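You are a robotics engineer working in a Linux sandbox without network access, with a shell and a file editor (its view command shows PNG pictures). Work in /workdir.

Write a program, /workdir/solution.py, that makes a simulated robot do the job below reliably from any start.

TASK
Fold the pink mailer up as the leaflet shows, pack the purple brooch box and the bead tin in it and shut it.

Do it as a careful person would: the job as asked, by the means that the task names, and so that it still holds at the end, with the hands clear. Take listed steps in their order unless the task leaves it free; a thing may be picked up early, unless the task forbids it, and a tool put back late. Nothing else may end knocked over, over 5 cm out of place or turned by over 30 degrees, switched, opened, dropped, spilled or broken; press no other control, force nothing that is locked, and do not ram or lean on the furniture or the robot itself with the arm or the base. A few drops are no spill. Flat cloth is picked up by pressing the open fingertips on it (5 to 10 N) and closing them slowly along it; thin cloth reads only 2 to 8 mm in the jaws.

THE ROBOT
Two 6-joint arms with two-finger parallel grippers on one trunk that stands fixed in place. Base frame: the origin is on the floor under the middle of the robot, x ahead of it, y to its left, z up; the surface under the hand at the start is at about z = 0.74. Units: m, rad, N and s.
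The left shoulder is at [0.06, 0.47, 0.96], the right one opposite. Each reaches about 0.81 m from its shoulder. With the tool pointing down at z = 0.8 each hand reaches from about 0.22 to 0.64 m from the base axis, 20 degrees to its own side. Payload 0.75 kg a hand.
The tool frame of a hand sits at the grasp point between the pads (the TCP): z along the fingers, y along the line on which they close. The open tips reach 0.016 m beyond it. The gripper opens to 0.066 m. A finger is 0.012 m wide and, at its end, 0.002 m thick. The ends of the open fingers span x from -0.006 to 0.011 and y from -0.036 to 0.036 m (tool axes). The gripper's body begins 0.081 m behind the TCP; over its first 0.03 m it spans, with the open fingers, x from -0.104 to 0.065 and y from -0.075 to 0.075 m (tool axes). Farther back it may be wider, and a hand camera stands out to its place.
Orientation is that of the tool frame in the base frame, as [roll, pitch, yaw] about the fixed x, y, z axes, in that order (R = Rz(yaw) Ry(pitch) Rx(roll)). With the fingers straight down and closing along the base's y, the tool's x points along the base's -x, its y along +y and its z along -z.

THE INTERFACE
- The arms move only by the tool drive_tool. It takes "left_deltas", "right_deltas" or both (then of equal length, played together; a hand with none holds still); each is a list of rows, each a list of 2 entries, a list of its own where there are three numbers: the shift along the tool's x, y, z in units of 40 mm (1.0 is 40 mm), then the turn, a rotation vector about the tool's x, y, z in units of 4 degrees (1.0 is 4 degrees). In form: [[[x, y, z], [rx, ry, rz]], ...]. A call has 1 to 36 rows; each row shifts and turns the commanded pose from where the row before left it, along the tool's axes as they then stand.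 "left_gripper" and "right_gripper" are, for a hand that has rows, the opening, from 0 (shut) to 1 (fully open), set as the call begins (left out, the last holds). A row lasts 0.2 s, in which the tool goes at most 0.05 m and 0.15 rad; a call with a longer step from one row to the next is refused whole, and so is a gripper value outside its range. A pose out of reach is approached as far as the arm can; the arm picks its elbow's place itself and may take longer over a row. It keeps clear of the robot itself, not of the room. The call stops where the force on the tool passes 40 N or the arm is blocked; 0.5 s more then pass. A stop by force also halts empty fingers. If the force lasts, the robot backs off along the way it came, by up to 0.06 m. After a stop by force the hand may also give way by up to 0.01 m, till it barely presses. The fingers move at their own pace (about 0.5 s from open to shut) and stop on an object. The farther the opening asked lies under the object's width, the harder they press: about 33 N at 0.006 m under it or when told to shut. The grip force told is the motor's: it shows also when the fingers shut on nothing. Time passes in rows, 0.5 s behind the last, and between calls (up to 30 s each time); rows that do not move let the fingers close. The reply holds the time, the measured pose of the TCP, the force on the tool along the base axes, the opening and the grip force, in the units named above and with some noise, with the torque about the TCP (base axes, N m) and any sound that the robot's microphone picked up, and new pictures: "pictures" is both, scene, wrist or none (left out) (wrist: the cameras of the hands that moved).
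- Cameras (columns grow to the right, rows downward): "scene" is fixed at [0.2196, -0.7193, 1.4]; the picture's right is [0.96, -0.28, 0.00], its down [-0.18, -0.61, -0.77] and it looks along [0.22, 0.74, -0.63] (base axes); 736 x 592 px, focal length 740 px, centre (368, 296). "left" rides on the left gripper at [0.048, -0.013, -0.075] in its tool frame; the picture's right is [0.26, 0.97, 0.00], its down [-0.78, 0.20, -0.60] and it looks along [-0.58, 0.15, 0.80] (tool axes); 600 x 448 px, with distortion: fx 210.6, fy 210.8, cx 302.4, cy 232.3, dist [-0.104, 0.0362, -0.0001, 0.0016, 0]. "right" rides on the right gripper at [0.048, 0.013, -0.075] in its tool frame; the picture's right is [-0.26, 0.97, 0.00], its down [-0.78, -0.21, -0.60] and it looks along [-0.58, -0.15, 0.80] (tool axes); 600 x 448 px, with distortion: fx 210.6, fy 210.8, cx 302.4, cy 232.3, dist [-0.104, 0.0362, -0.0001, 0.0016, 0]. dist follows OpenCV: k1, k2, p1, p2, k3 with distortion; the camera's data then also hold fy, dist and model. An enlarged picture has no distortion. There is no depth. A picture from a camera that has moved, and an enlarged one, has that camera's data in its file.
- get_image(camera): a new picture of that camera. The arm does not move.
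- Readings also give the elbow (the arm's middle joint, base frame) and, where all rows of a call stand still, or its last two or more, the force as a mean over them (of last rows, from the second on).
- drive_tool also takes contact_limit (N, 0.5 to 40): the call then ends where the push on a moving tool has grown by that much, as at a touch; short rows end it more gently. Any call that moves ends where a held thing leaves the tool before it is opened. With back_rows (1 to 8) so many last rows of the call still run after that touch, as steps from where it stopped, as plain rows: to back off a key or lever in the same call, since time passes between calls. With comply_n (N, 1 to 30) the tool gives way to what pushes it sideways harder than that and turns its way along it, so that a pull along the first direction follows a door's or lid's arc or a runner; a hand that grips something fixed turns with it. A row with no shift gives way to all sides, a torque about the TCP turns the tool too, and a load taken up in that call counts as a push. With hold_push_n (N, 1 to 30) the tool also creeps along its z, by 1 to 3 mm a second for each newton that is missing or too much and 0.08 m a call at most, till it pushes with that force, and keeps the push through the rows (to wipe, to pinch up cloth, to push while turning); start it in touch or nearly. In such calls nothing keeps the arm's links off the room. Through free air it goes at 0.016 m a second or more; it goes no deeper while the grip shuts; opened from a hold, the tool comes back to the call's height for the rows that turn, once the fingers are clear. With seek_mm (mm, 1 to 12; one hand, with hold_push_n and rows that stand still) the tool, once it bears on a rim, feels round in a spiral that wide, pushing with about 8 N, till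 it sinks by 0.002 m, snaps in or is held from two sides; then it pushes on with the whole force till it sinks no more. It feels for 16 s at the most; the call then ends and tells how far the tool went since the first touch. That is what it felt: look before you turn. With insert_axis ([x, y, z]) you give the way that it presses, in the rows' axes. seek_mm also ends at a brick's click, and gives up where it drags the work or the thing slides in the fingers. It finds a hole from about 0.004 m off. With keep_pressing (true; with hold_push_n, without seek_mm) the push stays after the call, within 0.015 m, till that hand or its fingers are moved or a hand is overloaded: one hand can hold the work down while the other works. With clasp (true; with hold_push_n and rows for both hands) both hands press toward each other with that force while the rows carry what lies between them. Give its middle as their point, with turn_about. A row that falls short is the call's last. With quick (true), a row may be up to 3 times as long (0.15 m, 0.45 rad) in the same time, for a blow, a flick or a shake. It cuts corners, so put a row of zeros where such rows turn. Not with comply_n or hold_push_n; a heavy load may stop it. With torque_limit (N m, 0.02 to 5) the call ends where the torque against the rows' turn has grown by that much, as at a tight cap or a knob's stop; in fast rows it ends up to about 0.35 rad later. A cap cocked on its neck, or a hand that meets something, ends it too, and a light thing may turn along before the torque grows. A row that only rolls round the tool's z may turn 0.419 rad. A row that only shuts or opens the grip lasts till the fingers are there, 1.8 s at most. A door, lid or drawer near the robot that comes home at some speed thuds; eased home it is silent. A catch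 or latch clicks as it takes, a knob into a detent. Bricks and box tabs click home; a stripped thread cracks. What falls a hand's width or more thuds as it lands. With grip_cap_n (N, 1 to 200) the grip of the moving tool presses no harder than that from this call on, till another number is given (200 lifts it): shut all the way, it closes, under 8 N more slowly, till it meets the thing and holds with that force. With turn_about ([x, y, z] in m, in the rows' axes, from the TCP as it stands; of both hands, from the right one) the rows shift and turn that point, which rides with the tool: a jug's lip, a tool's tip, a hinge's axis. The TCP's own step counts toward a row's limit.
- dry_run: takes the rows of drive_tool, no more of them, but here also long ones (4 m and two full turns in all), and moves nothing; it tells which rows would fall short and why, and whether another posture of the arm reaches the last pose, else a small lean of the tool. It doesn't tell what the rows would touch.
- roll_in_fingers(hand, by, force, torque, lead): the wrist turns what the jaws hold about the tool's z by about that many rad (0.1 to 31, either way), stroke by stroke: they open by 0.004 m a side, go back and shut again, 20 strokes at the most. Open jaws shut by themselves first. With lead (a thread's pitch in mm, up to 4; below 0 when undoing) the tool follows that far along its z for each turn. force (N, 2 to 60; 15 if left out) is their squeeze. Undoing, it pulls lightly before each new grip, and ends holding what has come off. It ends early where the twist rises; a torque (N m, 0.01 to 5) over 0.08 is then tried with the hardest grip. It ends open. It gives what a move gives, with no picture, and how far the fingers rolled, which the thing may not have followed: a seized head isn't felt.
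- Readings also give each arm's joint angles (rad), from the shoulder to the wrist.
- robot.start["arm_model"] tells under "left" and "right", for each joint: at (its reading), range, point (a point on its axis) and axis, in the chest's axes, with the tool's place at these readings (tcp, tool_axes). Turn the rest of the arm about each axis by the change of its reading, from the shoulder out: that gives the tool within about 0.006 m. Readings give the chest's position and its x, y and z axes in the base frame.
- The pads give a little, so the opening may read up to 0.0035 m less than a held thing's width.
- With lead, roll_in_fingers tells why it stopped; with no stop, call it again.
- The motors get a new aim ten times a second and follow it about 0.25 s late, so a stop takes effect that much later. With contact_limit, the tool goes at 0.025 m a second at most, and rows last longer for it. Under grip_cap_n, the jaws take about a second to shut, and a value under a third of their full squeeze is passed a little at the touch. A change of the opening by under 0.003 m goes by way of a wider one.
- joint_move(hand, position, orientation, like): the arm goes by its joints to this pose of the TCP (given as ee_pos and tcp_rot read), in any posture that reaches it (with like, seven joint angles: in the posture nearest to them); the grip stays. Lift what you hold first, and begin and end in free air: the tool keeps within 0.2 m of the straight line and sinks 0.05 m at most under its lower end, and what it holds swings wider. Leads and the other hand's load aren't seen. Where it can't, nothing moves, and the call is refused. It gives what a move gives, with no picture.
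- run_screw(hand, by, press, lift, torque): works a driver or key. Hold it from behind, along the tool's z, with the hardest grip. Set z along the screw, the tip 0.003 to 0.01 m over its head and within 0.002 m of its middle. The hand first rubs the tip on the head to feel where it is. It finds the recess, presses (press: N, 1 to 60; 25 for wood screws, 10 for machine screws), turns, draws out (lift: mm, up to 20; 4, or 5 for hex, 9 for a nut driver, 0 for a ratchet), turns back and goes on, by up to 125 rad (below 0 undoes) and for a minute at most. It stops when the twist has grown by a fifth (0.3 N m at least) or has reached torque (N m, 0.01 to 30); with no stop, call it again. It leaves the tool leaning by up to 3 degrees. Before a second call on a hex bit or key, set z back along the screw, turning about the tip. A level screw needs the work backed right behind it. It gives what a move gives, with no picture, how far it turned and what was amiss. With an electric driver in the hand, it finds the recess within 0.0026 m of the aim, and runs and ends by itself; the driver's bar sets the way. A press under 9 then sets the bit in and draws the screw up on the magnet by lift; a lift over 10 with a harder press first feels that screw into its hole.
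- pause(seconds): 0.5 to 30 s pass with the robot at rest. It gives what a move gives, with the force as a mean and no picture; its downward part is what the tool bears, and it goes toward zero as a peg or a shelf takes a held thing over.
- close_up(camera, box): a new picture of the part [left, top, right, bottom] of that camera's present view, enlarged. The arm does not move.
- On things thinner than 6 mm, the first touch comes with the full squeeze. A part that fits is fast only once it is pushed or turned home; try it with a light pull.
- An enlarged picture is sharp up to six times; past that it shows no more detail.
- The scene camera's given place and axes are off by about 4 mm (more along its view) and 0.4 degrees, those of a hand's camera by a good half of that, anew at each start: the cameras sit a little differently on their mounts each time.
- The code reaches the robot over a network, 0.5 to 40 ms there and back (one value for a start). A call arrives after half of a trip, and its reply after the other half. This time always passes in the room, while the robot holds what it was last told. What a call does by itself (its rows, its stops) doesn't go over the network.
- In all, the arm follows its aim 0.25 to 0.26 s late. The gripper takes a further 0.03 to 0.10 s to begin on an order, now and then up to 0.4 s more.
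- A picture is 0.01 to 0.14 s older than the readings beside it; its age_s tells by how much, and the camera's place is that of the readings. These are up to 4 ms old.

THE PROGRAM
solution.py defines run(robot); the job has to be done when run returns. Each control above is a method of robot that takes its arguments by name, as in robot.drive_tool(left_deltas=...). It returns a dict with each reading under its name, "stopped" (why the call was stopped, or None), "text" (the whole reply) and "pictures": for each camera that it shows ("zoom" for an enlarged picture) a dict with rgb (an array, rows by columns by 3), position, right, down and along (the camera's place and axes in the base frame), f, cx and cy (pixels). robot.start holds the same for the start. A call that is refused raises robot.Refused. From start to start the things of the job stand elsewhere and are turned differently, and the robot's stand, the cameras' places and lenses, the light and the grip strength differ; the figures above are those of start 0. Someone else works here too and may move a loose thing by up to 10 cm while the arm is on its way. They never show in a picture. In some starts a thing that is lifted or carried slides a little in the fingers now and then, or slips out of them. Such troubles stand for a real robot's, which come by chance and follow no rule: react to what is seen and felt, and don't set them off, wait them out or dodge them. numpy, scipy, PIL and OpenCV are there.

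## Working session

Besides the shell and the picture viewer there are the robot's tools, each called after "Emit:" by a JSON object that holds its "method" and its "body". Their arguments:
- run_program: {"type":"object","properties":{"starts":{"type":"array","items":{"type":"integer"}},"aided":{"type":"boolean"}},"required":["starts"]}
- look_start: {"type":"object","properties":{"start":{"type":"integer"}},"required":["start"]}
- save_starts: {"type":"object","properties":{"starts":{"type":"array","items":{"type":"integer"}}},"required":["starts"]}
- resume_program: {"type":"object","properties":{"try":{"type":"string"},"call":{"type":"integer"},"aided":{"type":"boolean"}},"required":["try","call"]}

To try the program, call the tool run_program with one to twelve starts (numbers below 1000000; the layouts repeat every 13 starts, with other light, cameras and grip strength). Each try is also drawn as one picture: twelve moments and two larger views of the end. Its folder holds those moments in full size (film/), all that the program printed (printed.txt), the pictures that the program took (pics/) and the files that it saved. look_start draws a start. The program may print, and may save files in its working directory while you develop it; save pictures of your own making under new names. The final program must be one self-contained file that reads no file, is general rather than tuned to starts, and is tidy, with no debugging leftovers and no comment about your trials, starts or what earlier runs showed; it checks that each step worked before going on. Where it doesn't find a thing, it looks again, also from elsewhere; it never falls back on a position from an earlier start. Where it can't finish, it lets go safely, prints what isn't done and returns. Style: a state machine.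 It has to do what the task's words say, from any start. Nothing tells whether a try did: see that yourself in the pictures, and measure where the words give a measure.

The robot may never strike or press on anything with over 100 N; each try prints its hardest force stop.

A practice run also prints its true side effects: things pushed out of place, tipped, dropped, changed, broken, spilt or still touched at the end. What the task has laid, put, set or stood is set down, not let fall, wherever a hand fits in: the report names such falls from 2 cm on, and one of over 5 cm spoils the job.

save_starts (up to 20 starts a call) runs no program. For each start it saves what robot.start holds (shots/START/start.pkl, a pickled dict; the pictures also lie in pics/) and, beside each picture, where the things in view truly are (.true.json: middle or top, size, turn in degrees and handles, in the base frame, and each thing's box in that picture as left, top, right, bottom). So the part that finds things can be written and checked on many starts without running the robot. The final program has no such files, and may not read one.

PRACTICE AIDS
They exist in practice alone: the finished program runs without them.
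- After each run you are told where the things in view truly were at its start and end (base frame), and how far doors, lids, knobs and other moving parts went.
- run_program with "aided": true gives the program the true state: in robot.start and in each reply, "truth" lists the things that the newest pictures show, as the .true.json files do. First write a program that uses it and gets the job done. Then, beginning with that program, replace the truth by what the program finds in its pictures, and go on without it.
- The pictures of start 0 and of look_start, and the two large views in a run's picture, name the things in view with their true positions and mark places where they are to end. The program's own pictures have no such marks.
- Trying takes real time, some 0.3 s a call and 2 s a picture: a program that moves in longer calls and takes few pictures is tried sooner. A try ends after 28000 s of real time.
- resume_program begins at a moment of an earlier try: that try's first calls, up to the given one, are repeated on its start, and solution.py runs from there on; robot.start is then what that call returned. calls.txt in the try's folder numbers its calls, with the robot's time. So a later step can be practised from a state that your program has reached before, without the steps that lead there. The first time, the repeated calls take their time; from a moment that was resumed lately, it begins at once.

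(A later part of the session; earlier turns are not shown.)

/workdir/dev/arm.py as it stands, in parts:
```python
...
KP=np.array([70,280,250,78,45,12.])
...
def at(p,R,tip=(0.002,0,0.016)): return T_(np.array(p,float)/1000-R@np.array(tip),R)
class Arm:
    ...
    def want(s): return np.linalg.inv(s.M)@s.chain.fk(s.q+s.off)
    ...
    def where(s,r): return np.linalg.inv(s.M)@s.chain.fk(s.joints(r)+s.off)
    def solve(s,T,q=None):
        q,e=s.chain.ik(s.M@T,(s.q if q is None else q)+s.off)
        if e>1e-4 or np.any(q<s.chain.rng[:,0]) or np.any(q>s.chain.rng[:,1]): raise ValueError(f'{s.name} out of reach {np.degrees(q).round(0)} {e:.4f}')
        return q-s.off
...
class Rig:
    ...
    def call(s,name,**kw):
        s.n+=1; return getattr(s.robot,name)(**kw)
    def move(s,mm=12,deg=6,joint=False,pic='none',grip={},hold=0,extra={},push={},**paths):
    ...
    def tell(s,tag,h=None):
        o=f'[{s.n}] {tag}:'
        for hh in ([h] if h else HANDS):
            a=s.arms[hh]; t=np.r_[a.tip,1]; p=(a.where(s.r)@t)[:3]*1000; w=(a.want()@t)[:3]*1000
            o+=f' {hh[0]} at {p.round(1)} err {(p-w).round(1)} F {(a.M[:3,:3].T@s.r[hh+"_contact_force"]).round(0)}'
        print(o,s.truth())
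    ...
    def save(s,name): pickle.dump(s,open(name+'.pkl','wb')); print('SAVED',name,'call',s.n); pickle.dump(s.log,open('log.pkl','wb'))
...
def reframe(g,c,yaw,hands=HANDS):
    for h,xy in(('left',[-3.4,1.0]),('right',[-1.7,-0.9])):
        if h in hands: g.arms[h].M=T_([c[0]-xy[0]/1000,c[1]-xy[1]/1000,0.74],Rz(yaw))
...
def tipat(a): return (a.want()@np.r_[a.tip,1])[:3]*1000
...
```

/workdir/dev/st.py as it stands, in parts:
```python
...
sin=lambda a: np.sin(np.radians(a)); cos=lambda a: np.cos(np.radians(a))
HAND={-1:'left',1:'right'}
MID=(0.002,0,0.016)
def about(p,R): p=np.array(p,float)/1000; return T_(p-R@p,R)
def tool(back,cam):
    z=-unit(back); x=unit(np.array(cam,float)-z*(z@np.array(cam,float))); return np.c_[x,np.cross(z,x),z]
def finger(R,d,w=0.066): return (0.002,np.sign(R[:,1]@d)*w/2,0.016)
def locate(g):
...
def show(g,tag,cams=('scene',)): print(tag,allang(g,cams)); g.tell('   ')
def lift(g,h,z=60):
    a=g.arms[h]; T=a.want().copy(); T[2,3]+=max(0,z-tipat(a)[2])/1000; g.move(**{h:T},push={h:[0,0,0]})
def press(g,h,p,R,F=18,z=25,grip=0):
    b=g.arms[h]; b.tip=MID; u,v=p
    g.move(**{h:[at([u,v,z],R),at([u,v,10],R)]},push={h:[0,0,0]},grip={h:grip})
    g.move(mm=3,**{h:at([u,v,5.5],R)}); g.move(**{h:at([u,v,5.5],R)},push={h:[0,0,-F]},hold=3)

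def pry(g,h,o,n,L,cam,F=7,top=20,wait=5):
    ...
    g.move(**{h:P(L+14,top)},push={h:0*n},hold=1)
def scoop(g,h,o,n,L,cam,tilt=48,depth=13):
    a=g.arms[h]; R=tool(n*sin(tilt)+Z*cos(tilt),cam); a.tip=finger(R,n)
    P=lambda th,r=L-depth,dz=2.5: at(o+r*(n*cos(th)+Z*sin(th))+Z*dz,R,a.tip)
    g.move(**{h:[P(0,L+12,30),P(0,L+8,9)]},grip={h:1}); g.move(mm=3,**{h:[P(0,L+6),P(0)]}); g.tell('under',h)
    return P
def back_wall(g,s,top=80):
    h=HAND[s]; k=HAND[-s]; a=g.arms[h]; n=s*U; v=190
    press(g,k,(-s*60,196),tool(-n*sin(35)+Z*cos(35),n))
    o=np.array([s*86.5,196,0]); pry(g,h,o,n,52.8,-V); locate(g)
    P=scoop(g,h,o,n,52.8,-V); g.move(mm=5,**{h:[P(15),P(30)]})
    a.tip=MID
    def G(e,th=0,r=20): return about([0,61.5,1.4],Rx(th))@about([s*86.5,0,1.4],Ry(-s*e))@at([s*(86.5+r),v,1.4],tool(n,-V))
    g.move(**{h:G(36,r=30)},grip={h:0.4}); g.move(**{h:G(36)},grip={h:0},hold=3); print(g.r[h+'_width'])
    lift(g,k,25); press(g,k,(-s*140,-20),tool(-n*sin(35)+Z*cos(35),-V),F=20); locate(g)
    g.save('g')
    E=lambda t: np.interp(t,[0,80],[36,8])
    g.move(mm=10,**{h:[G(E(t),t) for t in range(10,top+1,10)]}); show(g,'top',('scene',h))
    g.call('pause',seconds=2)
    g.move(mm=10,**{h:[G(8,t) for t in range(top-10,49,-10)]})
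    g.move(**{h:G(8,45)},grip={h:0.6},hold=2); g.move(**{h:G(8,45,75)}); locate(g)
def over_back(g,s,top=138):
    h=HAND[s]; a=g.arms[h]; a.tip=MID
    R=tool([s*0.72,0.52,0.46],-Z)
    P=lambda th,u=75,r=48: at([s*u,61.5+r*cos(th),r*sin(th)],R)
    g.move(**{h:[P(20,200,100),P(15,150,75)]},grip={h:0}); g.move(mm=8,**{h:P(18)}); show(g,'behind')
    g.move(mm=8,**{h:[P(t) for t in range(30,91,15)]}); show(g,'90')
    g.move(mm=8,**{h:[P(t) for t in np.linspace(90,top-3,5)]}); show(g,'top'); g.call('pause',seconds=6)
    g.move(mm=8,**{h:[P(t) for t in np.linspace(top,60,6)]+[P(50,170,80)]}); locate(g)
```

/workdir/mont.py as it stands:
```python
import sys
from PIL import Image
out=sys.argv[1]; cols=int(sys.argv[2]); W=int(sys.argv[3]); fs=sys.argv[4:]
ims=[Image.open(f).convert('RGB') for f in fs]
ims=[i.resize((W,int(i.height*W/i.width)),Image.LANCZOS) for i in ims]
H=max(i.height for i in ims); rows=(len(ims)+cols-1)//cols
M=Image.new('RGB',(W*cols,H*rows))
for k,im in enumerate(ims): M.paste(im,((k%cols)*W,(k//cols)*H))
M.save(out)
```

Emit:
{"method": "resume_program", "body": {"try": "008_start11", "call": 3, "aided": true}}

```text
start 11: the program ran to its end; ended at 84 s after 40 calls; force stops 0; side effects: order box right side is still touched; picture: runs/019_start11/film.png
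truly, at the start (base frame, m): pink mailer middle [0.304, 0.0, 0.741], turned -88.0 degrees; purple brooch box middle [0.402, 0.331, 0.749], turned -103.0 degrees; pink mailer inside top [0.308, 0.001, 0.743], turned -88.0 degrees; bead tin middle [0.474, -0.226, 0.748], turned 56.0 degrees; pink mailer right outer wall middle [0.31, -0.128, 0.741], turned to 0.0 degrees (shut 90.0, open 0.0); pink mailer right wall top middle [0.311, -0.162, 0.741], turned to 0.0 degrees (shut 90.0, open 0.0); pink mailer right back ear middle [0.4, -0.118, 0.741], turned to 0.0 degrees (shut 90.0, open 0.0); pink mailer right inner wall middle [0.313, -0.196, 0.741], turned to 0.0 degrees (shut 90.0, open 0.0); pink mailer right front ear middle [0.219, -0.126, 0.741], turned to -0.0 degrees (shut 90.0, open 0.0); pink mailer left back ear middle [0.39, 0.126, 0.741], turned to 0.0 degrees (shut 90.0, open 0.0); pink mailer left inner wall middle [0.296, 0.196, 0.741], turned to 0.0 degrees (shut 90.0, open 0.0); pink mailer left wall top middle [0.297, 0.163, 0.741], turned to 0.0 degrees (shut 90.0, open 0.0); pink mailer back wall middle [0.397, 0.004, 0.741], turned to -0.0 degrees (shut 90.0, open 0.0); pink mailer left outer wall middle [0.299, 0.129, 0.741], turned to 0.0 degrees (shut 90.0, open 0.0); pink mailer right lid wing middle [0.493, -0.101, 0.741], turned to 0.0 degrees (shut 90.0, open 0.0); pink mailer front wall middle [0.213, -0.004, 0.741], turned to 0.0 degrees (shut 90.0, open 0.0)
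truly, at the end (base frame, m): pink mailer middle [0.288, 0.004, 0.742], turned -80.0 degrees; purple brooch box middle [0.402, 0.331, 0.749], turned -103.0 degrees; pink mailer inside top [0.291, 0.005, 0.743], turned -80.0 degrees; bead tin middle [0.474, -0.226, 0.748], turned 56.0 degrees; pink mailer right outer wall middle [0.309, -0.123, 0.741], turned to -0.0 degrees (shut 90.0, open 0.0); pink mailer right wall top middle [0.315, -0.157, 0.741], turned to 1.5 degrees (shut 90.0, open 0.0); pink mailer left lid wing middle [0.421, 0.136, 0.822], turned to 24.1 degrees (shut 90.0, open 0.0); pink mailer right inner wall middle [0.32, -0.189, 0.742], turned to 0.0 degrees (shut 90.0, open 0.0); pink mailer right front ear middle [0.219, -0.132, 0.742], turned to 1.4 degrees (shut 90.0, open 0.0); pink mailer left back ear middle [0.351, 0.139, 0.759], turned to 0.5 degrees (shut 90.0, open 0.0); pink mailer right back ear middle [0.392, -0.103, 0.759], turned to 0.4 degrees (shut 90.0, open 0.0); pink mailer lid middle [0.444, 0.03, 0.814], turned to 0.7 degrees (shut 90.0, open 0.0); pink mailer front wall middle [0.197, -0.012, 0.742], turned to 0.0 degrees (shut 90.0, open 0.0); pink mailer tuck flap middle [0.512, 0.042, 0.867], turned to 0.2 degrees (shut 90.0, open 0.0); pink mailer back wall middle [0.372, 0.018, 0.76], turned to 36.4 degrees (shut 90.0, open 0.0); pink mailer left wall top middle [0.26, 0.164, 0.742], turned to -0.0 degrees (shut 90.0, open 0.0)
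truly, parts that move: pink mailer right outer wall turns from 90 (shut) to 0 (open) degrees: 0 at the start, -0.1 to 2.1 on the way, -0 at the end; pink mailer right wall top turns from 90 (shut) to 0 (open) degrees: 0 at the start, 0 to 1.5 on the way, 1.5 at the end; pink mailer right back ear turns from 90 (shut) to 0 (open) degrees: 0 at the start, -1.5 to 1.4 on the way, 0.4 at the end; pink mailer right inner wall turns from 90 (shut) to 0 (open) degrees: 0 at the start, 0 to 0 on the way, 0 at the end; pink mailer right front ear turns from 90 (shut) to 0 (open) degrees: -0 at the start, -0 to 2.1 on the way, 1.4 at the end; pink mailer left back ear turns from 90 (shut) to 0 (open) degrees: 0 at the start, 0 to 0.5 on the way, 0.5 at the end; pink mailer left inner wall turns from 90 (shut) to 0 (open) degrees: 0 at the start, 0 to 0 on the way, -0 at the end; pink mailer left wall top turns from 90 (shut) to 0 (open) degrees: 0 at the start, 0 to 0 on the way, -0 at the end
[4] M=([0.306, 0.002, 0.741], -88.0, 0)
[10] down: l at [-144.7  194.1    1.8] err [-1.9 -1.9  1.1] F [-5. -7. 11.]  M=[0.306, 0.001, 0.742],-87.0,0
[11] pushed: l at [-136.9  196.2    1.5] err [2.4 0.2 0.8] F [-19. -15.  11.] r at [ 57.6 197.9   5.4] err [-2.4  1.9 -0.1] F [ 3. -5. 22.]  M=[0.306, 0.001, 0.742],-87.0,0
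[12] up: l at [-134.5  197.2   17.2] err [ 1.6  1.2 -1.6] F [-4.  2. -9.]  M=[0.306, 0.002, 0.742],-88.0,0 llw=18
[15] M=([0.307, 0.002, 0.742], -88.0, 0) llw=5.8
[17] under: l at [-135.4  202.6    3.4] err [-9.1  6.6  0.9] F [-11. -10.  11.]  M=[0.307, 0.002, 0.742],-88.0,0 llw=6
0.002
[25] M=([0.311, 0.0, 0.741], -89.0, 0) llw=33.5
SAVED g call 25
top M=([0.31, 0.0, 0.745], -89.0, 2) llw=9.7 row=1.7 rwt=0.9 rfe=1.7 rbe=1.4 l=10.7
[28]    : l at [-110.1   88.9  133.7] err [-3.7  7.8  5.2] F [-0.  4.  0.] r at [137.4 -21.8   3.5] err [-0.9 -0.3 -2. ] F [ 3. -6. 23.]  M=[0.31, 0.0, 0.745],-89.0,2 llw=10 row=2 rwt=1 rfe=2 rbe=1 l=11
[33] M=([0.31, 0.0, 0.742], -89.0, 0) rwt=0.9 llw=22.3 rfe=1.4 rbe=1.4 bw=31.3
SAVED a call 33
behind M=([0.31, 0.0, 0.742], -89.0, 1) rwt=0.9 llw=25.5 rfe=1.4 bw=31.9 rbe=1.3
[36]    : l at [-78.3 112.   12. ] err [-3.3  4.8 -2.9] F [ -8. -11.   7.] r at [137.3 -20.6   3.4] err [-1.  -0.1 -2.1] F [ 2. -3. 22.]  M=[0.31, 0.0, 0.742],-89.0,1 rwt=1 llw=26 rfe=1 bw=32 rbe=1
90 M=([0.304, 0.002, 0.746], -87.0, 3) row=2.1 rwt=1.5 llw=23.5 rfe=2.1 rbe=-1.2 bw=69.7
[38]    : l at [-81.9  73.5  46.3] err [-6.9 12.  -1.7] F [  5.  15. -11.] r at [136.3 -21.4   3.4] err [-2.  -0.9 -2.1] F [ 0. -3. 21.]  M=[0.304, 0.002, 0.746],-87.0,3 row=2 rwt=2 llw=24 rfe=2 rbe=-1 bw=70
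top M=([0.289, 0.004, 0.745], -81.0, 2) row=1.8 rwt=1.5 rfe=1.8 bw=76.5 llw=23.5 rbe=-1.5
[40]    : l at [-79.9  43.1  41.1] err [-4.9 15.6  7.2] F [-1.  8.  0.] r at [135.6 -22.6   3.3] err [-2.7 -2.1 -2.2] F [-2. -3. 20.]  M=[0.289, 0.004, 0.745],-81.0,2 row=2 rwt=2 rfe=2 bw=76 llw=24 rbe=-2
[43] M=([0.288, 0.004, 0.742], -80.0, 0) rwt=1.5 llw=24.1 rfe=1.4 bw=36.4
SAVED b call 43
```

```bash
cd /workdir; ls runs/019_start11/s*.png | wc -l; python3 mont.py v/m19.png 3 640 runs/019_start11/s005.png runs/019_start11/s006.png runs/019_start11/s008.png runs/019_start11/s009.png runs/019_start11/s010.png runs/019_start11/s011.png
```

```text
11
```

View /workdir/v/m19.png

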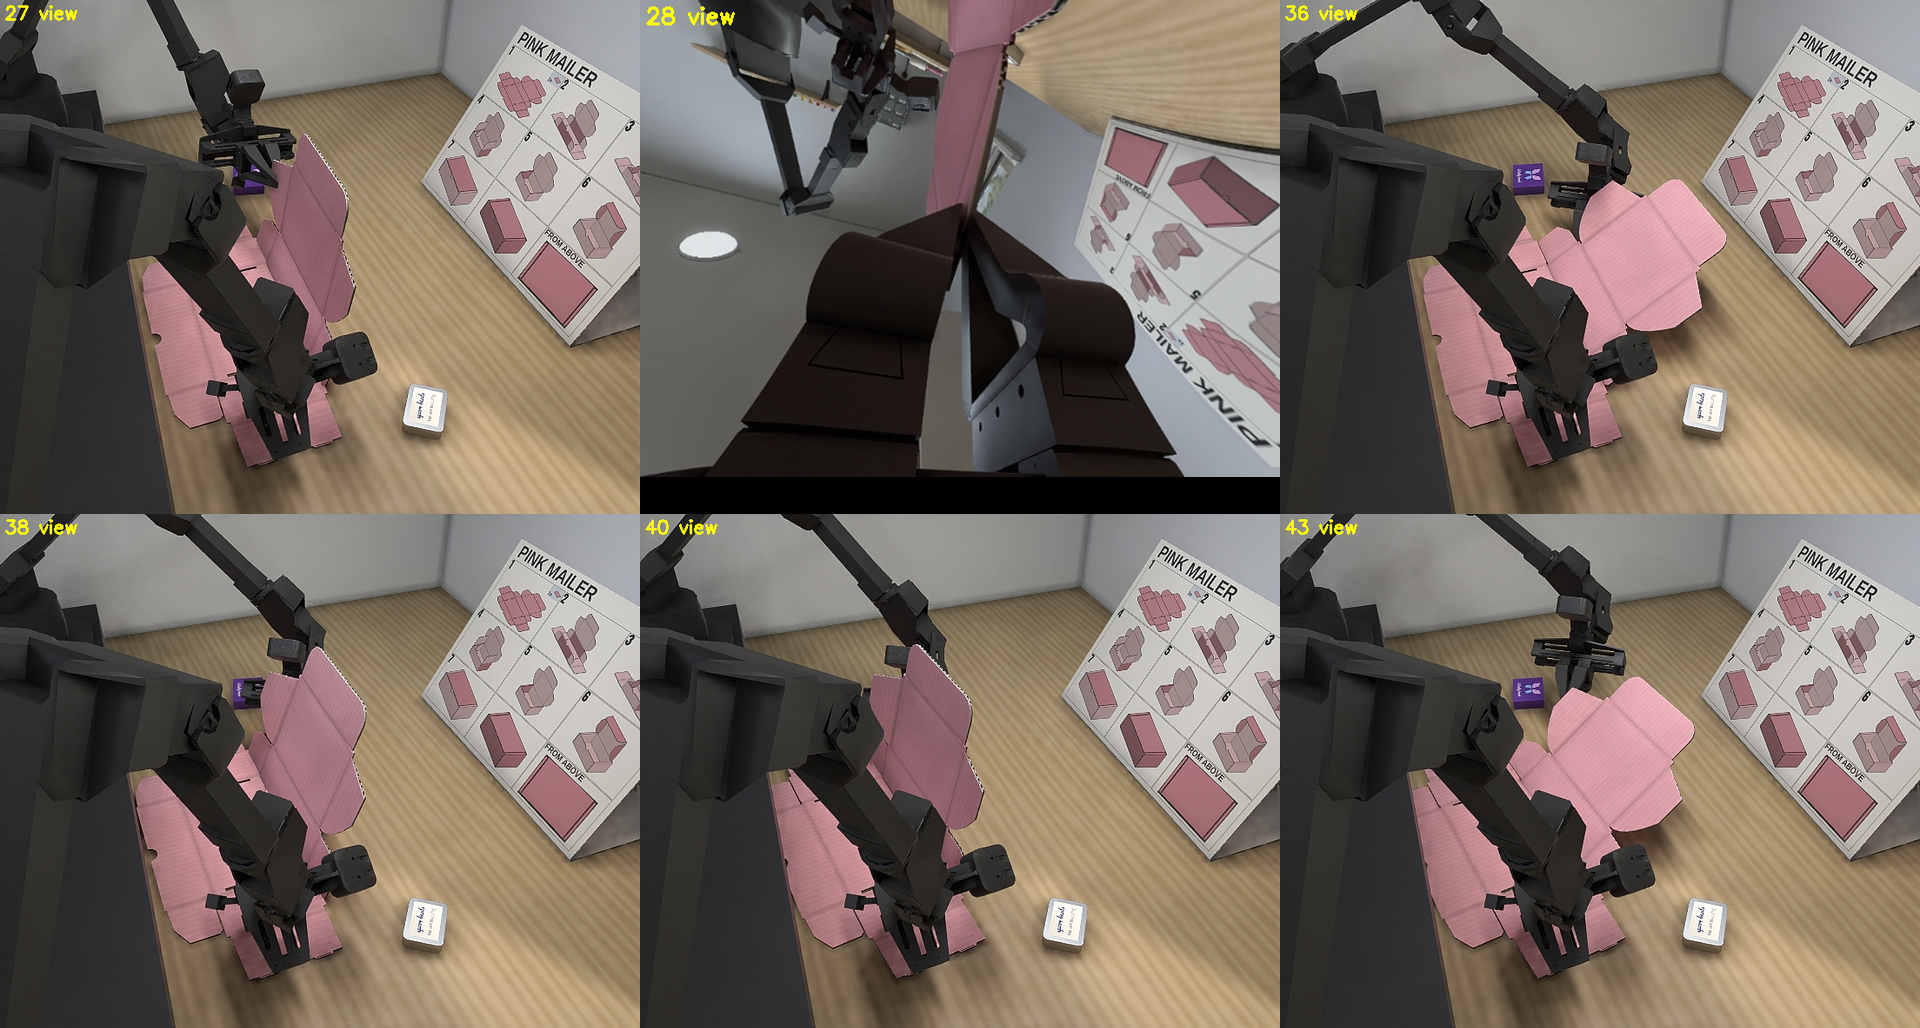

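```bash
cd /workdir; python3 - <<'EOF'
s=open('dev/st.py').read()
s=s[:s.index('def scoop')]+'''
def scoop(g,h,o,n,L,cam,tilt=48,depth=13):
    a=g.arms[h]; R=tool(n*sin(tilt)+Z*cos(tilt),cam); a.tip=finger(R,n)
    P=lambda th,r=L-depth,dz=3: at(o+r*(n*cos(th)+Z*sin(th))+Z*dz,R,a.tip)
    g.move(**{h:[P(0,L+12,30),P(0,L+8,9)]},grip={h:1}); g.move(mm=3,**{h:P(0,L+6)}); g.move(mm=3,**{h:P(0)},push={h:-2*n}); g.tell('under',h)
    return P
def trim(g,h,n=2,most=10):
    """lean harder till the fingertip is where it is wanted"""
    a=g.arms[h]
    for _ in range(n):
        e=(tipat(a)-(a.where(g.r)@np.r_[a.tip,1])[:3]*1000)/1000
        if np.linalg.norm(e)<0.003: break
        T,J,_=a.chain.fk(a.q,True); r=T[:3,:3]@a.tip; Jt=a.M[:3,:3].T@(J[:3]+np.cross(J[3:].T,r).T)
        C=Jt@np.diag(1/KP)@Jt.T; F=a.push+np.linalg.solve(C+np.eye(3)*0.0006,e)
        F*=min(1,most/np.linalg.norm(F)); g.move(**{h:a.want()},push={h:F},hold=2); g.tell(f'trim {F.round(1)}',h)
def back_wall(g,s,top=85):
    h=HAND[s]; k=HAND[-s]; a=g.arms[h]; n=s*U; v=190
    press(g,k,(-s*60,196),tool(-n*sin(35)+Z*cos(35),n))
    o=np.array([s*86.5,196,0]); pry(g,h,o,n,52.8,-V,top=22); locate(g)
    P=scoop(g,h,o,n,52.8,-V); g.move(mm=5,**{h:[P(15),P(30)]},push={h:0*n})
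    a.tip=MID
    def G(e,th=0,r=20): return about([0,61.5,1.4],Rx(th))@about([s*86.5,0,1.4],Ry(-s*e))@at([s*(86.5+r),v,1.4],tool(n,-V))
    g.move(**{h:G(36,r=30)},grip={h:0.4}); g.move(**{h:G(36)},grip={h:0},hold=3); print(g.r[h+'_width'])
    hp=(-s*20,-45); lift(g,k,25); press(g,k,hp,tool([-s*0.6,0,0.8],n),F=15); locate(g)
    g.save('g')
    E=lambda t: np.interp(t,[0,80],[36,8])
    g.move(mm=10,**{h:[G(E(t),t) for t in range(10,41,10)]})
    reframe(g,(0.345,0),-90)
    g.move(mm=6,**{h:G(E(40),40),k:at([*hp,5.5],tool([-s*0.6,-0.3,0.74],n))},push={k:[0,3,-6]}); g.tell('slid')
    g.move(**{k:g.arms[k].want()},push={k:[0,0,-18]},hold=2); locate(g)
    g.move(mm=10,**{h:[G(E(t),t) for t in np.linspace(40,top,5)[1:]]},push={h:[0,-2,0.5]}); show(g,'top',('scene',h))
    g.call('pause',seconds=2)
    g.move(mm=10,**{h:[G(8,t) for t in range(top-10,49,-10)]},push={h:0*n})
    g.move(**{h:G(8,45)},grip={h:0.6},hold=2); g.move(**{h:G(8,45,75)}); locate(g)
def over_back(g,s,top=138):
    h=HAND[s]; a=g.arms[h]; a.tip=MID
    R=tool([s*0.72,0.52,0.46],-Z)
    P=lambda th,u=75,r=48: at([s*u,61.5+r*cos(th),r*sin(th)],R)
    N=lambda th: np.array([0,-sin(th),cos(th)])
    g.move(**{h:[P(20,200,100),P(15,150,75)]},grip={h:0}); g.move(mm=8,**{h:P(22)}); show(g,'behind')
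    g.move(mm=8,**{h:[P(t) for t in range(30,91,15)]},push={h:3*N(80)}); show(g,'90')
    g.move(mm=8,**{h:[P(t) for t in np.linspace(90,top-3,5)]},push={h:4*N(top-15)}); show(g,'top'); trim(g,h); show(g,'top'); g.call('pause',seconds=4)
    g.move(mm=8,**{h:[P(t) for t in np.linspace(top,60,6)]+[P(50,170,80)]},push={h:0*U}); locate(g)
'''
open('dev/st.py','w').write(s)
EOF
```

```text
(no output)
```

Emit:
{"method": "resume_program", "body": {"try": "008_start11", "call": 3, "aided": true}}

```text
start 11: the program ran to its end; ended at 89 s after 48 calls; force stops 0; side effects: order box is still touched; picture: runs/020_start11/film.png
truly, at the start (base frame, m): pink mailer middle [0.304, 0.0, 0.741], turned -88.0 degrees; purple brooch box middle [0.402, 0.331, 0.749], turned -103.0 degrees; pink mailer inside top [0.308, 0.001, 0.743], turned -88.0 degrees; bead tin middle [0.474, -0.226, 0.748], turned 56.0 degrees; pink mailer right outer wall middle [0.31, -0.128, 0.741], turned to 0.0 degrees (shut 90.0, open 0.0); pink mailer right wall top middle [0.311, -0.162, 0.741], turned to 0.0 degrees (shut 90.0, open 0.0); pink mailer right back ear middle [0.4, -0.118, 0.741], turned to 0.0 degrees (shut 90.0, open 0.0); pink mailer right inner wall middle [0.313, -0.196, 0.741], turned to 0.0 degrees (shut 90.0, open 0.0); pink mailer right front ear middle [0.219, -0.126, 0.741], turned to -0.0 degrees (shut 90.0, open 0.0); pink mailer left back ear middle [0.39, 0.126, 0.741], turned to 0.0 degrees (shut 90.0, open 0.0); pink mailer left inner wall middle [0.296, 0.196, 0.741], turned to 0.0 degrees (shut 90.0, open 0.0); pink mailer left wall top middle [0.297, 0.163, 0.741], turned to 0.0 degrees (shut 90.0, open 0.0); pink mailer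 back wall middle [0.397, 0.004, 0.741], turned to -0.0 degrees (shut 90.0, open 0.0); pink mailer left outer wall middle [0.299, 0.129, 0.741], turned to 0.0 degrees (shut 90.0, open 0.0); pink mailer right lid wing middle [0.493, -0.101, 0.741], turned to 0.0 degrees (shut 90.0, open 0.0); pink mailer front wall middle [0.213, -0.004, 0.741], turned to 0.0 degrees (shut 90.0, open 0.0)
truly, at the end (base frame, m): pink mailer middle [0.339, -0.005, 0.741], turned -91.0 degrees; purple brooch box middle [0.402, 0.331, 0.749], turned -103.0 degrees; pink mailer inside top [0.343, -0.005, 0.743], turned -91.0 degrees; bead tin middle [0.474, -0.226, 0.748], turned 56.0 degrees; pink mailer front wall middle [0.247, -0.003, 0.742], turned to 1.3 degrees (shut 90.0, open 0.0); pink mailer left back ear middle [0.414, 0.116, 0.768], turned to 0.4 degrees (shut 90.0, open 0.0); pink mailer left lid wing middle [0.443, 0.101, 0.857], turned to 24.9 degrees (shut 90.0, open 0.0); pink mailer right front ear middle [0.246, -0.125, 0.742], turned to 0.1 degrees (shut 90.0, open 0.0); pink mailer right outer wall middle [0.337, -0.134, 0.742], turned to 0.7 degrees (shut 90.0, open 0.0); pink mailer back wall middle [0.413, -0.006, 0.77], turned to 66.4 degrees (shut 90.0, open 0.0); pink mailer left inner wall middle [0.343, 0.192, 0.742], turned to -0.0 degrees (shut 90.0, open 0.0); pink mailer left wall top middle [0.342, 0.158, 0.742], turned to -0.0 degrees (shut 90.0, open 0.0); pink mailer right wall top middle [0.336, -0.167, 0.742], turned to -0.0 degrees (shut 90.0, open 0.0); pink mailer left outer wall middle [0.341, 0.124, 0.742], turned to 0.5 degrees (shut 90.0, open 0.0); pink mailer right back ear middle [0.41, -0.128, 0.768], turned to 0.1 degrees (shut 90.0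, open 0.0); pink mailer left front ear middle [0.251, 0.119, 0.742], turned to 0.0 degrees (shut 90.0, open 0.0)
truly, parts that move: pink mailer right outer wall turns from 90 (shut) to 0 (open) degrees: 0 at the start, 0 to 0.7 on the way, 0.7 at the end; pink mailer right wall top turns from 90 (shut) to 0 (open) degrees: 0 at the start, 0 to 0 on the way, -0 at the end; pink mailer right back ear turns from 90 (shut) to 0 (open) degrees: 0 at the start, 0 to 0.1 on the way, 0.1 at the end; pink mailer right inner wall turns from 90 (shut) to 0 (open) degrees: 0 at the start, 0 to 0 on the way, -0 at the end; pink mailer right front ear turns from 90 (shut) to 0 (open) degrees: -0 at the start, -0 to 0.1 on the way, 0.1 at the end; pink mailer left back ear turns from 90 (shut) to 0 (open) degrees: 0 at the start, 0 to 0.4 on the way, 0.4 at the end; pink mailer left inner wall turns from 90 (shut) to 0 (open) degrees: 0 at the start, 0 to 0 on the way, -0 at the end; pink mailer left wall top turns from 90 (shut) to 0 (open) degrees: 0 at the start, 0 to 0 on the way, -0 at the end
 5.4] err [-1.5  1.5 -0.1] F [ 5. -9. 23.]  M=[0.305, 0.001, 0.742],-88.0,0
[12] up: l at [-133.6  197.2   18.6] err [ 1.8  1.2 -1.9] F [-4.  2. -8.]  M=[0.306, 0.002, 0.742],-88.0,0 llw=19
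[15] M=([0.306, 0.002, 0.742], -88.0, 0) llw=7.0
[18] under: l at [-129.   197.7    3.3] err [-2.7  1.7  0.3] F [-10.  -9.  10.]  M=[0.306, 0.002, 0.742],-88.0,0 llw=10
0.0016
[26] M=([0.31, -0.001, 0.741], -89.0, 0) llw=33.9
SAVED g call 26
[28] slid: l at [-107.6  156.3   87.5] err [-2.6  1.2 -2.2] F [-3. -9.  4.] r at [ 18.3 -45.5   6.9] err [-1.7 -0.5  1.4] F [-1. -3. 15.]  M=[0.34, -0.002, 0.744],-91.0,2 llw=23 fw=2 row=1 l=9 bw=27
[30] M=([0.339, -0.003, 0.743], -91.0, 1) llw=23.3 fw=1.8 l=7.5 bw=29.2
top M=([0.34, -0.004, 0.742], -91.0, 0) llw=10.7 fw=1.4 bw=78.1 l=6.3
[33]    : l at [-112.2   75.7  129.7] err [-5.9  5.8  0. ] F [ -2.  10. -14.] r at [ 17.7 -39.3   5.6] err [ 0.  -0.6  0.1] F [-2.  2. 24.]  M=[0.34, -0.004, 0.742],-91.0,0 llw=11 fw=1 row=1 bw=78 l=6
[38] M=([0.34, -0.004, 0.741], -91.0, 0) fw=1.3 llw=21.5 bw=35.9
SAVED a call 38
behind M=([0.34, -0.004, 0.741], -91.0, 0) fw=1.3 llw=24.9 bw=36.6
[41]    : l at [-77.1 109.5  16.8] err [-2.1  3.5 -1.2] F [ -9. -14.   8.] r at [ 17.2 -40.4   5.6] err [ 0.5 -0.7  0.1] F [-5.  2. 25.]  M=[0.34, -0.004, 0.741],-91.0,0 fw=1 llw=25 bw=37 row=1
90 M=([0.34, -0.004, 0.741], -91.0, 0) fw=1.3 llw=24.9 bw=91.3
[43]    : l at [-76.1  63.3  48.9] err [-1.1  1.8  0.9] F [ 6. 18. -4.] r at [ 17.3 -40.5   5.6] err [ 0.6 -0.8  0.1] F [-3.  1. 25.]  M=[0.34, -0.004, 0.741],-91.0,0 fw=1 llw=25 bw=91 row=1
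top M=([0.34, -0.004, 0.741], -91.0, 0) fw=1.3 llw=24.9 bw=120.5 l=-5.0
[45]    : l at [-77.   40.2  43.9] err [-2.  12.6 10. ] F [ 4. 18.  0.] r at [ 17.3 -40.6   5.6] err [ 0.6 -0.9  0.1] F [-2.  1. 24.]  M=[0.34, -0.004, 0.741],-91.0,0 fw=1 llw=25 bw=120 l=-5 row=1
[46] trim [-0.1 -6.5 -6.7]: l at [-77.1  38.8  43.4] err [-2.1 11.2  9.4] F [ 4. 18.  2.]  M=[0.339, -0.004, 0.741],-91.0,0 fw=1 llw=25 bw=122 l=-8 row=1
[47] trim [-0.  -6.5 -7.6]: l at [-77.1  38.6  43.3] err [-2.1 11.1  9.3] F [-0. 13.  4.]  M=[0.339, -0.004, 0.741],-91.0,0 fw=1 llw=25 bw=122 l=-8 row=1
top M=([0.339, -0.004, 0.741], -91.0, 0) fw=1.3 llw=24.9 bw=122.3 l=-8.3
[48]    : l at [-77.1  38.6  43.3] err [-2.1 11.1  9.3] F [-0. 13.  4.] r at [ 17.3 -40.7   5.5] err [ 0.6 -1.  -0. ] F [-1.  0. 25.]  M=[0.339, -0.004, 0.741],-91.0,0 fw=1 llw=25 bw=122 l=-8 row=1
[51] M=([0.339, -0.005, 0.741], -91.0, 0) fw=1.3 llw=24.9 bw=66.4
SAVED b call 51
```

```bash
cd /workdir; ls; ls dev; wc -l dev/*.py; cat solution.py; nproc; free -g
```

```text
dev
mont.py
pics
runs
shots
solution.py
start0
tab.py
v
__pycache__
a1.py
a2.py
a3.py
a4.py
a5.py
a6.py
a7.py
a8.py
arm.py
blank.py
cal11.pkl
k1.py
kin.py
st.py
   25 dev/a1.py
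   21 dev/a2.py
   39 dev/a3.py
   21 dev/a4.py
   27 dev/a5.py
    8 dev/a6.py
    9 dev/a7.py
   15 dev/a8.py
  128 dev/arm.py
   55 dev/blank.py
   11 dev/k1.py
   44 dev/kin.py
   78 dev/st.py
  481 total
import sys
sys.path.insert(0,'/workdir/dev')
from st import *
def run(robot):
    g=load(robot,'/workdir/runs/008_start11/a.pkl')
    locate(g); lift(g,'right',25)
    back_wall(g,-1)
    g.save('a')
    over_back(g,-1)
    g.save('b')
2
               total        used        free      shared  buff/cache   available
Mem:               3           0           3           0           0           3
Swap:              0           0           0
```

```bash
cd /workdir; cat dev/arm.py; cat dev/kin.py
```

```text
import pickle, time, cv2
from kin import *
HANDS=('left','right')
KP=np.array([70,280,250,78,45,12.])
def unit(v): v=np.array(v,float); return v/np.linalg.norm(v)
def frame(z,y):
    z=unit(z); y=unit(np.array(y,float)-z*(z@np.array(y,float))); return np.c_[np.cross(y,z),y,z]
def lean(du,dv):
    """tool z for a hand whose wrist leans du degrees toward +u and dv toward +v"""
    return unit([-np.tan(np.radians(du)),-np.tan(np.radians(dv)),-1])
def at(p,R,tip=(0.002,0,0.016)): return T_(np.array(p,float)/1000-R@np.array(tip),R)
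class Arm:
    def __init__(s,name,start):
        s.name=name; s.chain=Chain(start['arm_model'][name]); s.cmd=pose(start,name)
        s.off=np.zeros(6); s.M=np.eye(4); s.dir=np.zeros(6)
        s.q=s.chain.ik(s.cmd,np.array(start[name+'_joint angles'])[J6])[0]   # wanted joints, as read
        s.push=np.zeros(3); s.tip=np.array([0.002,0,0.016])
    def want(s): return np.linalg.inv(s.M)@s.chain.fk(s.q+s.off)
    def joints(s,r): return s.chain.ik(pose(r,s.name),np.array(r[s.name+'_joint angles'])[J6])[0]
    def where(s,r): return np.linalg.inv(s.M)@s.chain.fk(s.joints(r)+s.off)
    def solve(s,T,q=None):
        q,e=s.chain.ik(s.M@T,(s.q if q is None else q)+s.off)
        if e>1e-4 or np.any(q<s.chain.rng[:,0]) or np.any(q>s.chain.rng[:,1]): raise ValueError(f'{s.name} out of reach {np.degrees(q).round(0)} {e:.4f}')
        return q-s.off
    def step(s,q,F):
        s.dir=np.clip(s.dir+(q-s.q)/np.radians(0.15),-1,1); s.q=q
        load=np.sin(q[1]+0.2)
        mid=np.array([0,-0.05-0.6*load,0.1,0,-0.15,0]); half=np.array([0.08,0.5+0.7*load,0.35,0.1,0.2,0.15])
        T,J,_=s.chain.fk(q,True); F=s.M[:3,:3]@F; tau=J.T@np.r_[F,np.cross(T[:3,:3]@s.tip,F)]
        return s.chain.fk(q+np.radians(mid+half*s.dir)+tau/KP)
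class Rig:
    def __init__(s,robot):
        s.robot=robot; s.r=robot.start; s.arms={h:Arm(h,robot.start) for h in HANDS}; s.n=0; s.log=[]; s.k=0
    def __getstate__(s): return {k:v for k,v in s.__dict__.items() if k not in('robot','r','log')}
    def call(s,name,**kw):
        s.n+=1; return getattr(s.robot,name)(**kw)
    def move(s,mm=12,deg=6,joint=False,pic='none',grip={},hold=0,extra={},push={},**paths):
        paths={h:([p] if isinstance(p,np.ndarray) else p) for h,p in paths.items()}
        Q={h:[] for h in paths}
        for i in range(max(len(p) for p in paths.values())):
            seg={}
            for h,p in paths.items():
                a=s.arms[h]; q0=Q[h][-1] if Q[h] else a.q
                seg[h]=(np.linalg.inv(a.M)@a.chain.fk(q0+a.off),p[min(i,len(p)-1)],q0)
            n=int(max(max(np.ceil(dist(A,B)[0]*1000/mm-1e-3),np.ceil(np.degrees(dist(A,B)[1])/deg-1e-3),1) for A,B,_ in seg.values()))
            for h,(A,B,q) in seg.items():
                for k in range(1,n+1):
                    q=s.arms[h].solve(lerp(A,B,k/n),q); Q[h].append(q)
        return s.play(Q,pic,grip,hold,extra,push)
    def goto(s,pic='none',grip={},**targets):
        qs={h:(s.arms[h].solve(T,np.radians([40,25,90,20,60,0])) if T.shape==(4,4) else T) for h,T in targets.items()}
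        n=1
        while True:
            P={h:[s.arms[h].q+(q-s.arms[h].q)*k/n for k in range(n+1)] for h,q in qs.items()}
            F={h:[s.arms[h].chain.fk(q) for q in P[h]] for h in P}
            if all(dist(a,b)[0]<0.03 and dist(a,b)[1]<0.11 for h in F for a,b in zip(F[h],F[h][1:])): break
            n=int(n*1.3)+1
        return s.play({h:P[h][1:] for h in P},pic,grip,0,{})
    def play(s,Q,pic,grip,hold,extra,push={}):
        rows={}
        for h in Q:
            a=s.arms[h]; rows[h]=[]
            F0=a.push; a.push=np.array(push.get(h,F0),float)
            for k,q in enumerate(Q[h]+[Q[h][-1]]*hold):
                T=a.step(q,F0+(a.push-F0)*min(1,(k+1)/min(3,len(Q[h])+hold))); rows[h].append(row(a.cmd,T)); a.cmd=T
        n=len(next(iter(rows.values())))
        for i in range(0,n,36):
            kw={h+'_deltas':rows[h][i:i+36] for h in rows}; kw.update({h+'_gripper':g for h,g in grip.items()})
            s.r=s.call('drive_tool',pictures=pic if i+36>=n else 'none',**kw,**extra)
            if s.r['stopped']:
                print('STOPPED',s.r['stopped'])
                for h in rows:
                    a=s.arms[h]; a.cmd=pose(s.r,h); a.q=a.joints(s.r); a.dir=np.zeros(6); a.push=np.zeros(3)
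                break
        for l in s.r['text'].split('\n'):
            if not any(k in l for k in('clock','_ee_pos','tcp_rot','force','torque:','width','joint','elbow','chest','truth','stops so far')) and l.strip(): print('   >>',l[:200])
        s.log.append((s.n,{h:(a.q,a.dir,a.cmd,pose(s.r,h),s.r[h+'_contact_force'],s.r[h+'_torque']) for h,a in s.arms.items()}))
        return s.r
    def tell(s,tag,h=None):
        o=f'[{s.n}] {tag}:'
        for hh in ([h] if h else HANDS):
            a=s.arms[hh]; t=np.r_[a.tip,1]; p=(a.where(s.r)@t)[:3]*1000; w=(a.want()@t)[:3]*1000
            o+=f' {hh[0]} at {p.round(1)} err {(p-w).round(1)} F {(a.M[:3,:3].T@s.r[hh+"_contact_force"]).round(0)}'
        print(o,s.truth())
    def truth(s):
        o=''
        for t in s.r.get('truth',[]):
            if 'now' in t and abs(t['now'])>0.5: o+=f" {''.join(w[0] for w in t['name'].split()[2:])}={t['now']:.0f}"
            if t['name']=='pink mailer': o+=f" M={t['centre']},{t['yaw']},{t.get('tilt')}"
        return o
    def snap(s,tag,cam,box=None):
        r=s.call('close_up',camera=cam,box=box) if box else s.call('get_image',camera=cam)
        p=r['pictures']['zoom' if box else cam]
        if 'truth' in r: s.r=dict(s.r,truth=r['truth'])
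        s.keep(tag,p); return p
    def keep(s,tag,p):
        im=p['rgb'][...,::-1].copy(); cv2.putText(im,f'{s.n} {tag}',(5,22),0,0.7,(0,255,255),2); s.k+=1
        cv2.imwrite(f's{s.k:03d}.png',im)
    def save(s,name): pickle.dump(s,open(name+'.pkl','wb')); print('SAVED',name,'call',s.n); pickle.dump(s.log,open('log.pkl','wb'))
def load(robot,path):
    s=pickle.load(open(path,'rb')); s.robot=robot; s.r=robot.start; s.log=[]; s.k=0; return s
def rig11(robot):
    g=Rig(robot)
    for h,off,xy in(('left',[0.45,-0.12,-0.28,0.37,-1.33,-0.89],[-3.4,1.0]),('right',[0.21,-0.13,0.25,-0.78,-0.46,1.22],[-1.7,-0.9])):
        g.arms[h].off=np.radians(off); g.arms[h].M=T_([0.304-xy[0]/1000,-xy[1]/1000,0.74],Rz(-87.7))
    return g
def reframe(g,c,yaw,hands=HANDS):
    for h,xy in(('left',[-3.4,1.0]),('right',[-1.7,-0.9])):
        if h in hands: g.arms[h].M=T_([c[0]-xy[0]/1000,c[1]-xy[1]/1000,0.74],Rz(yaw))
def fine(g,names):
    o=''
    for t in g.r.get('truth',[]):
        k=''.join(w[0] for w in t['name'].split()[2:])
        if 'now' in t and k in names: o+=f" {k}={t['now']:.1f}"
    return o
def tipat(a): return (a.want()@np.r_[a.tip,1])[:3]*1000
def hold(g,h,u,v,R=None,F=18,z=25):
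    b=g.arms[h]; R0=b.want()[:3,:3]; R=R0 if R is None else R; p=tipat(b)
    g.move(**{h:[at([p[0],p[1],max(z,p[2])],R0,b.tip),at([u,v,z],R,b.tip),at([u,v,9],R,b.tip)]},push={h:[0,0,0]})
    g.move(mm=3,**{h:at([u,v,5.5],R,b.tip)}); g.move(**{h:at([u,v,5.5],R,b.tip)},push={h:[0,0,-F]},hold=3); g.tell('held',h)
def allang(g,cams=('scene',)):
    o={}
    for c in cams:
        g.snap('view',c)
        for t in g.r.get('truth',[]):
            if 'now' in t: o[''.join(w[0] for w in t['name'].split()[2:])]=t['now']
            if t['name']=='pink mailer': o['M']=(t['centre'],t['yaw'],t.get('tilt'))
    return ' '.join(f'{k}={v}' for k,v in o.items() if k=='M' or abs(v)>0.7)
import numpy as np
from scipy.spatial.transform import Rotation as Ro
np.set_printoptions(precision=4, suppress=True, linewidth=200)
def Rx(a): return Ro.from_euler('x',a,degrees=True).as_matrix()
def Ry(a): return Ro.from_euler('y',a,degrees=True).as_matrix()
def Rz(a): return Ro.from_euler('z',a,degrees=True).as_matrix()
def T_(p=(0,0,0),R=np.eye(3)):
    T=np.eye(4); T[:3,:3]=R; T[:3,3]=p; return T
D=np.diag([-1.,1,-1])
def rod(a,t):
    K=np.array([[0,-a[2],a[1]],[a[2],0,-a[0]],[-a[1],a[0],0]])
    return np.eye(3)+np.sin(t)*K+(1-np.cos(t))*K@K
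J6=[0,1,3,4,5,6]
class Chain:
    def __init__(s,m,chest=(0,0,0.96)):
        s.at=np.array(m['at'])[J6]; s.rng=np.array(m['range'])[J6]
        s.pt=np.array(m['point'])[J6]+chest; ax=np.array(m['axis'])[J6]; s.ax=ax/np.linalg.norm(ax,axis=1)[:,None]
        u,_,vt=np.linalg.svd(np.array(m['tool_axes']).T)
        s.T0=T_(np.array(m['tcp'])+chest,u@vt)
    def fk(s,q,jac=False):
        R=np.eye(3); t=np.zeros(3); P=[];A=[]
        for i in range(6):
            P.append(R@s.pt[i]+t); A.append(R@s.ax[i])
            Ri=rod(s.ax[i],q[i]-s.at[i]); t=t+R@(s.pt[i]-Ri@s.pt[i]); R=R@Ri
        T=T_(t,R)@s.T0
        if not jac: return T
        P=np.array(P);A=np.array(A)
        return T,np.vstack([np.cross(A,T[:3,3]-P).T,A.T]),P
    def ik(s,T,q,it=30):
        q=np.array(q,float)
        for _ in range(it):
            F,J,_=s.fk(q,True)
            e=np.r_[T[:3,3]-F[:3,3],Ro.from_matrix(T[:3,:3]@F[:3,:3].T).as_rotvec()]
            if np.abs(e).max()<1e-6: break
            dq=np.linalg.solve(J.T@J+1e-6*np.eye(6),J.T@e); q+=dq*min(1,0.4/np.abs(dq).max())
        return q,np.abs(e).max()
def pose(r,h): return T_(r[h+'_ee_pos'], Ro.from_euler('xyz', r[h+'_tcp_rot']).as_matrix())
def lerp(A,B,t):
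    rv=Ro.from_matrix(A[:3,:3].T@B[:3,:3]).as_rotvec()
    return T_(A[:3,3]+(B[:3,3]-A[:3,3])*t, A[:3,:3]@Ro.from_rotvec(rv*t).as_matrix())
def dist(A,B): return np.linalg.norm(A[:3,3]-B[:3,3]), Ro.from_matrix(A[:3,:3].T@B[:3,:3]).magnitude()
def row(A,B):
    d=np.linalg.inv(A)@B
    return [(d[:3,3]/0.04).tolist(),(Ro.from_matrix(d[:3,:3]).as_rotvec()/np.radians(4)).tolist()]
```

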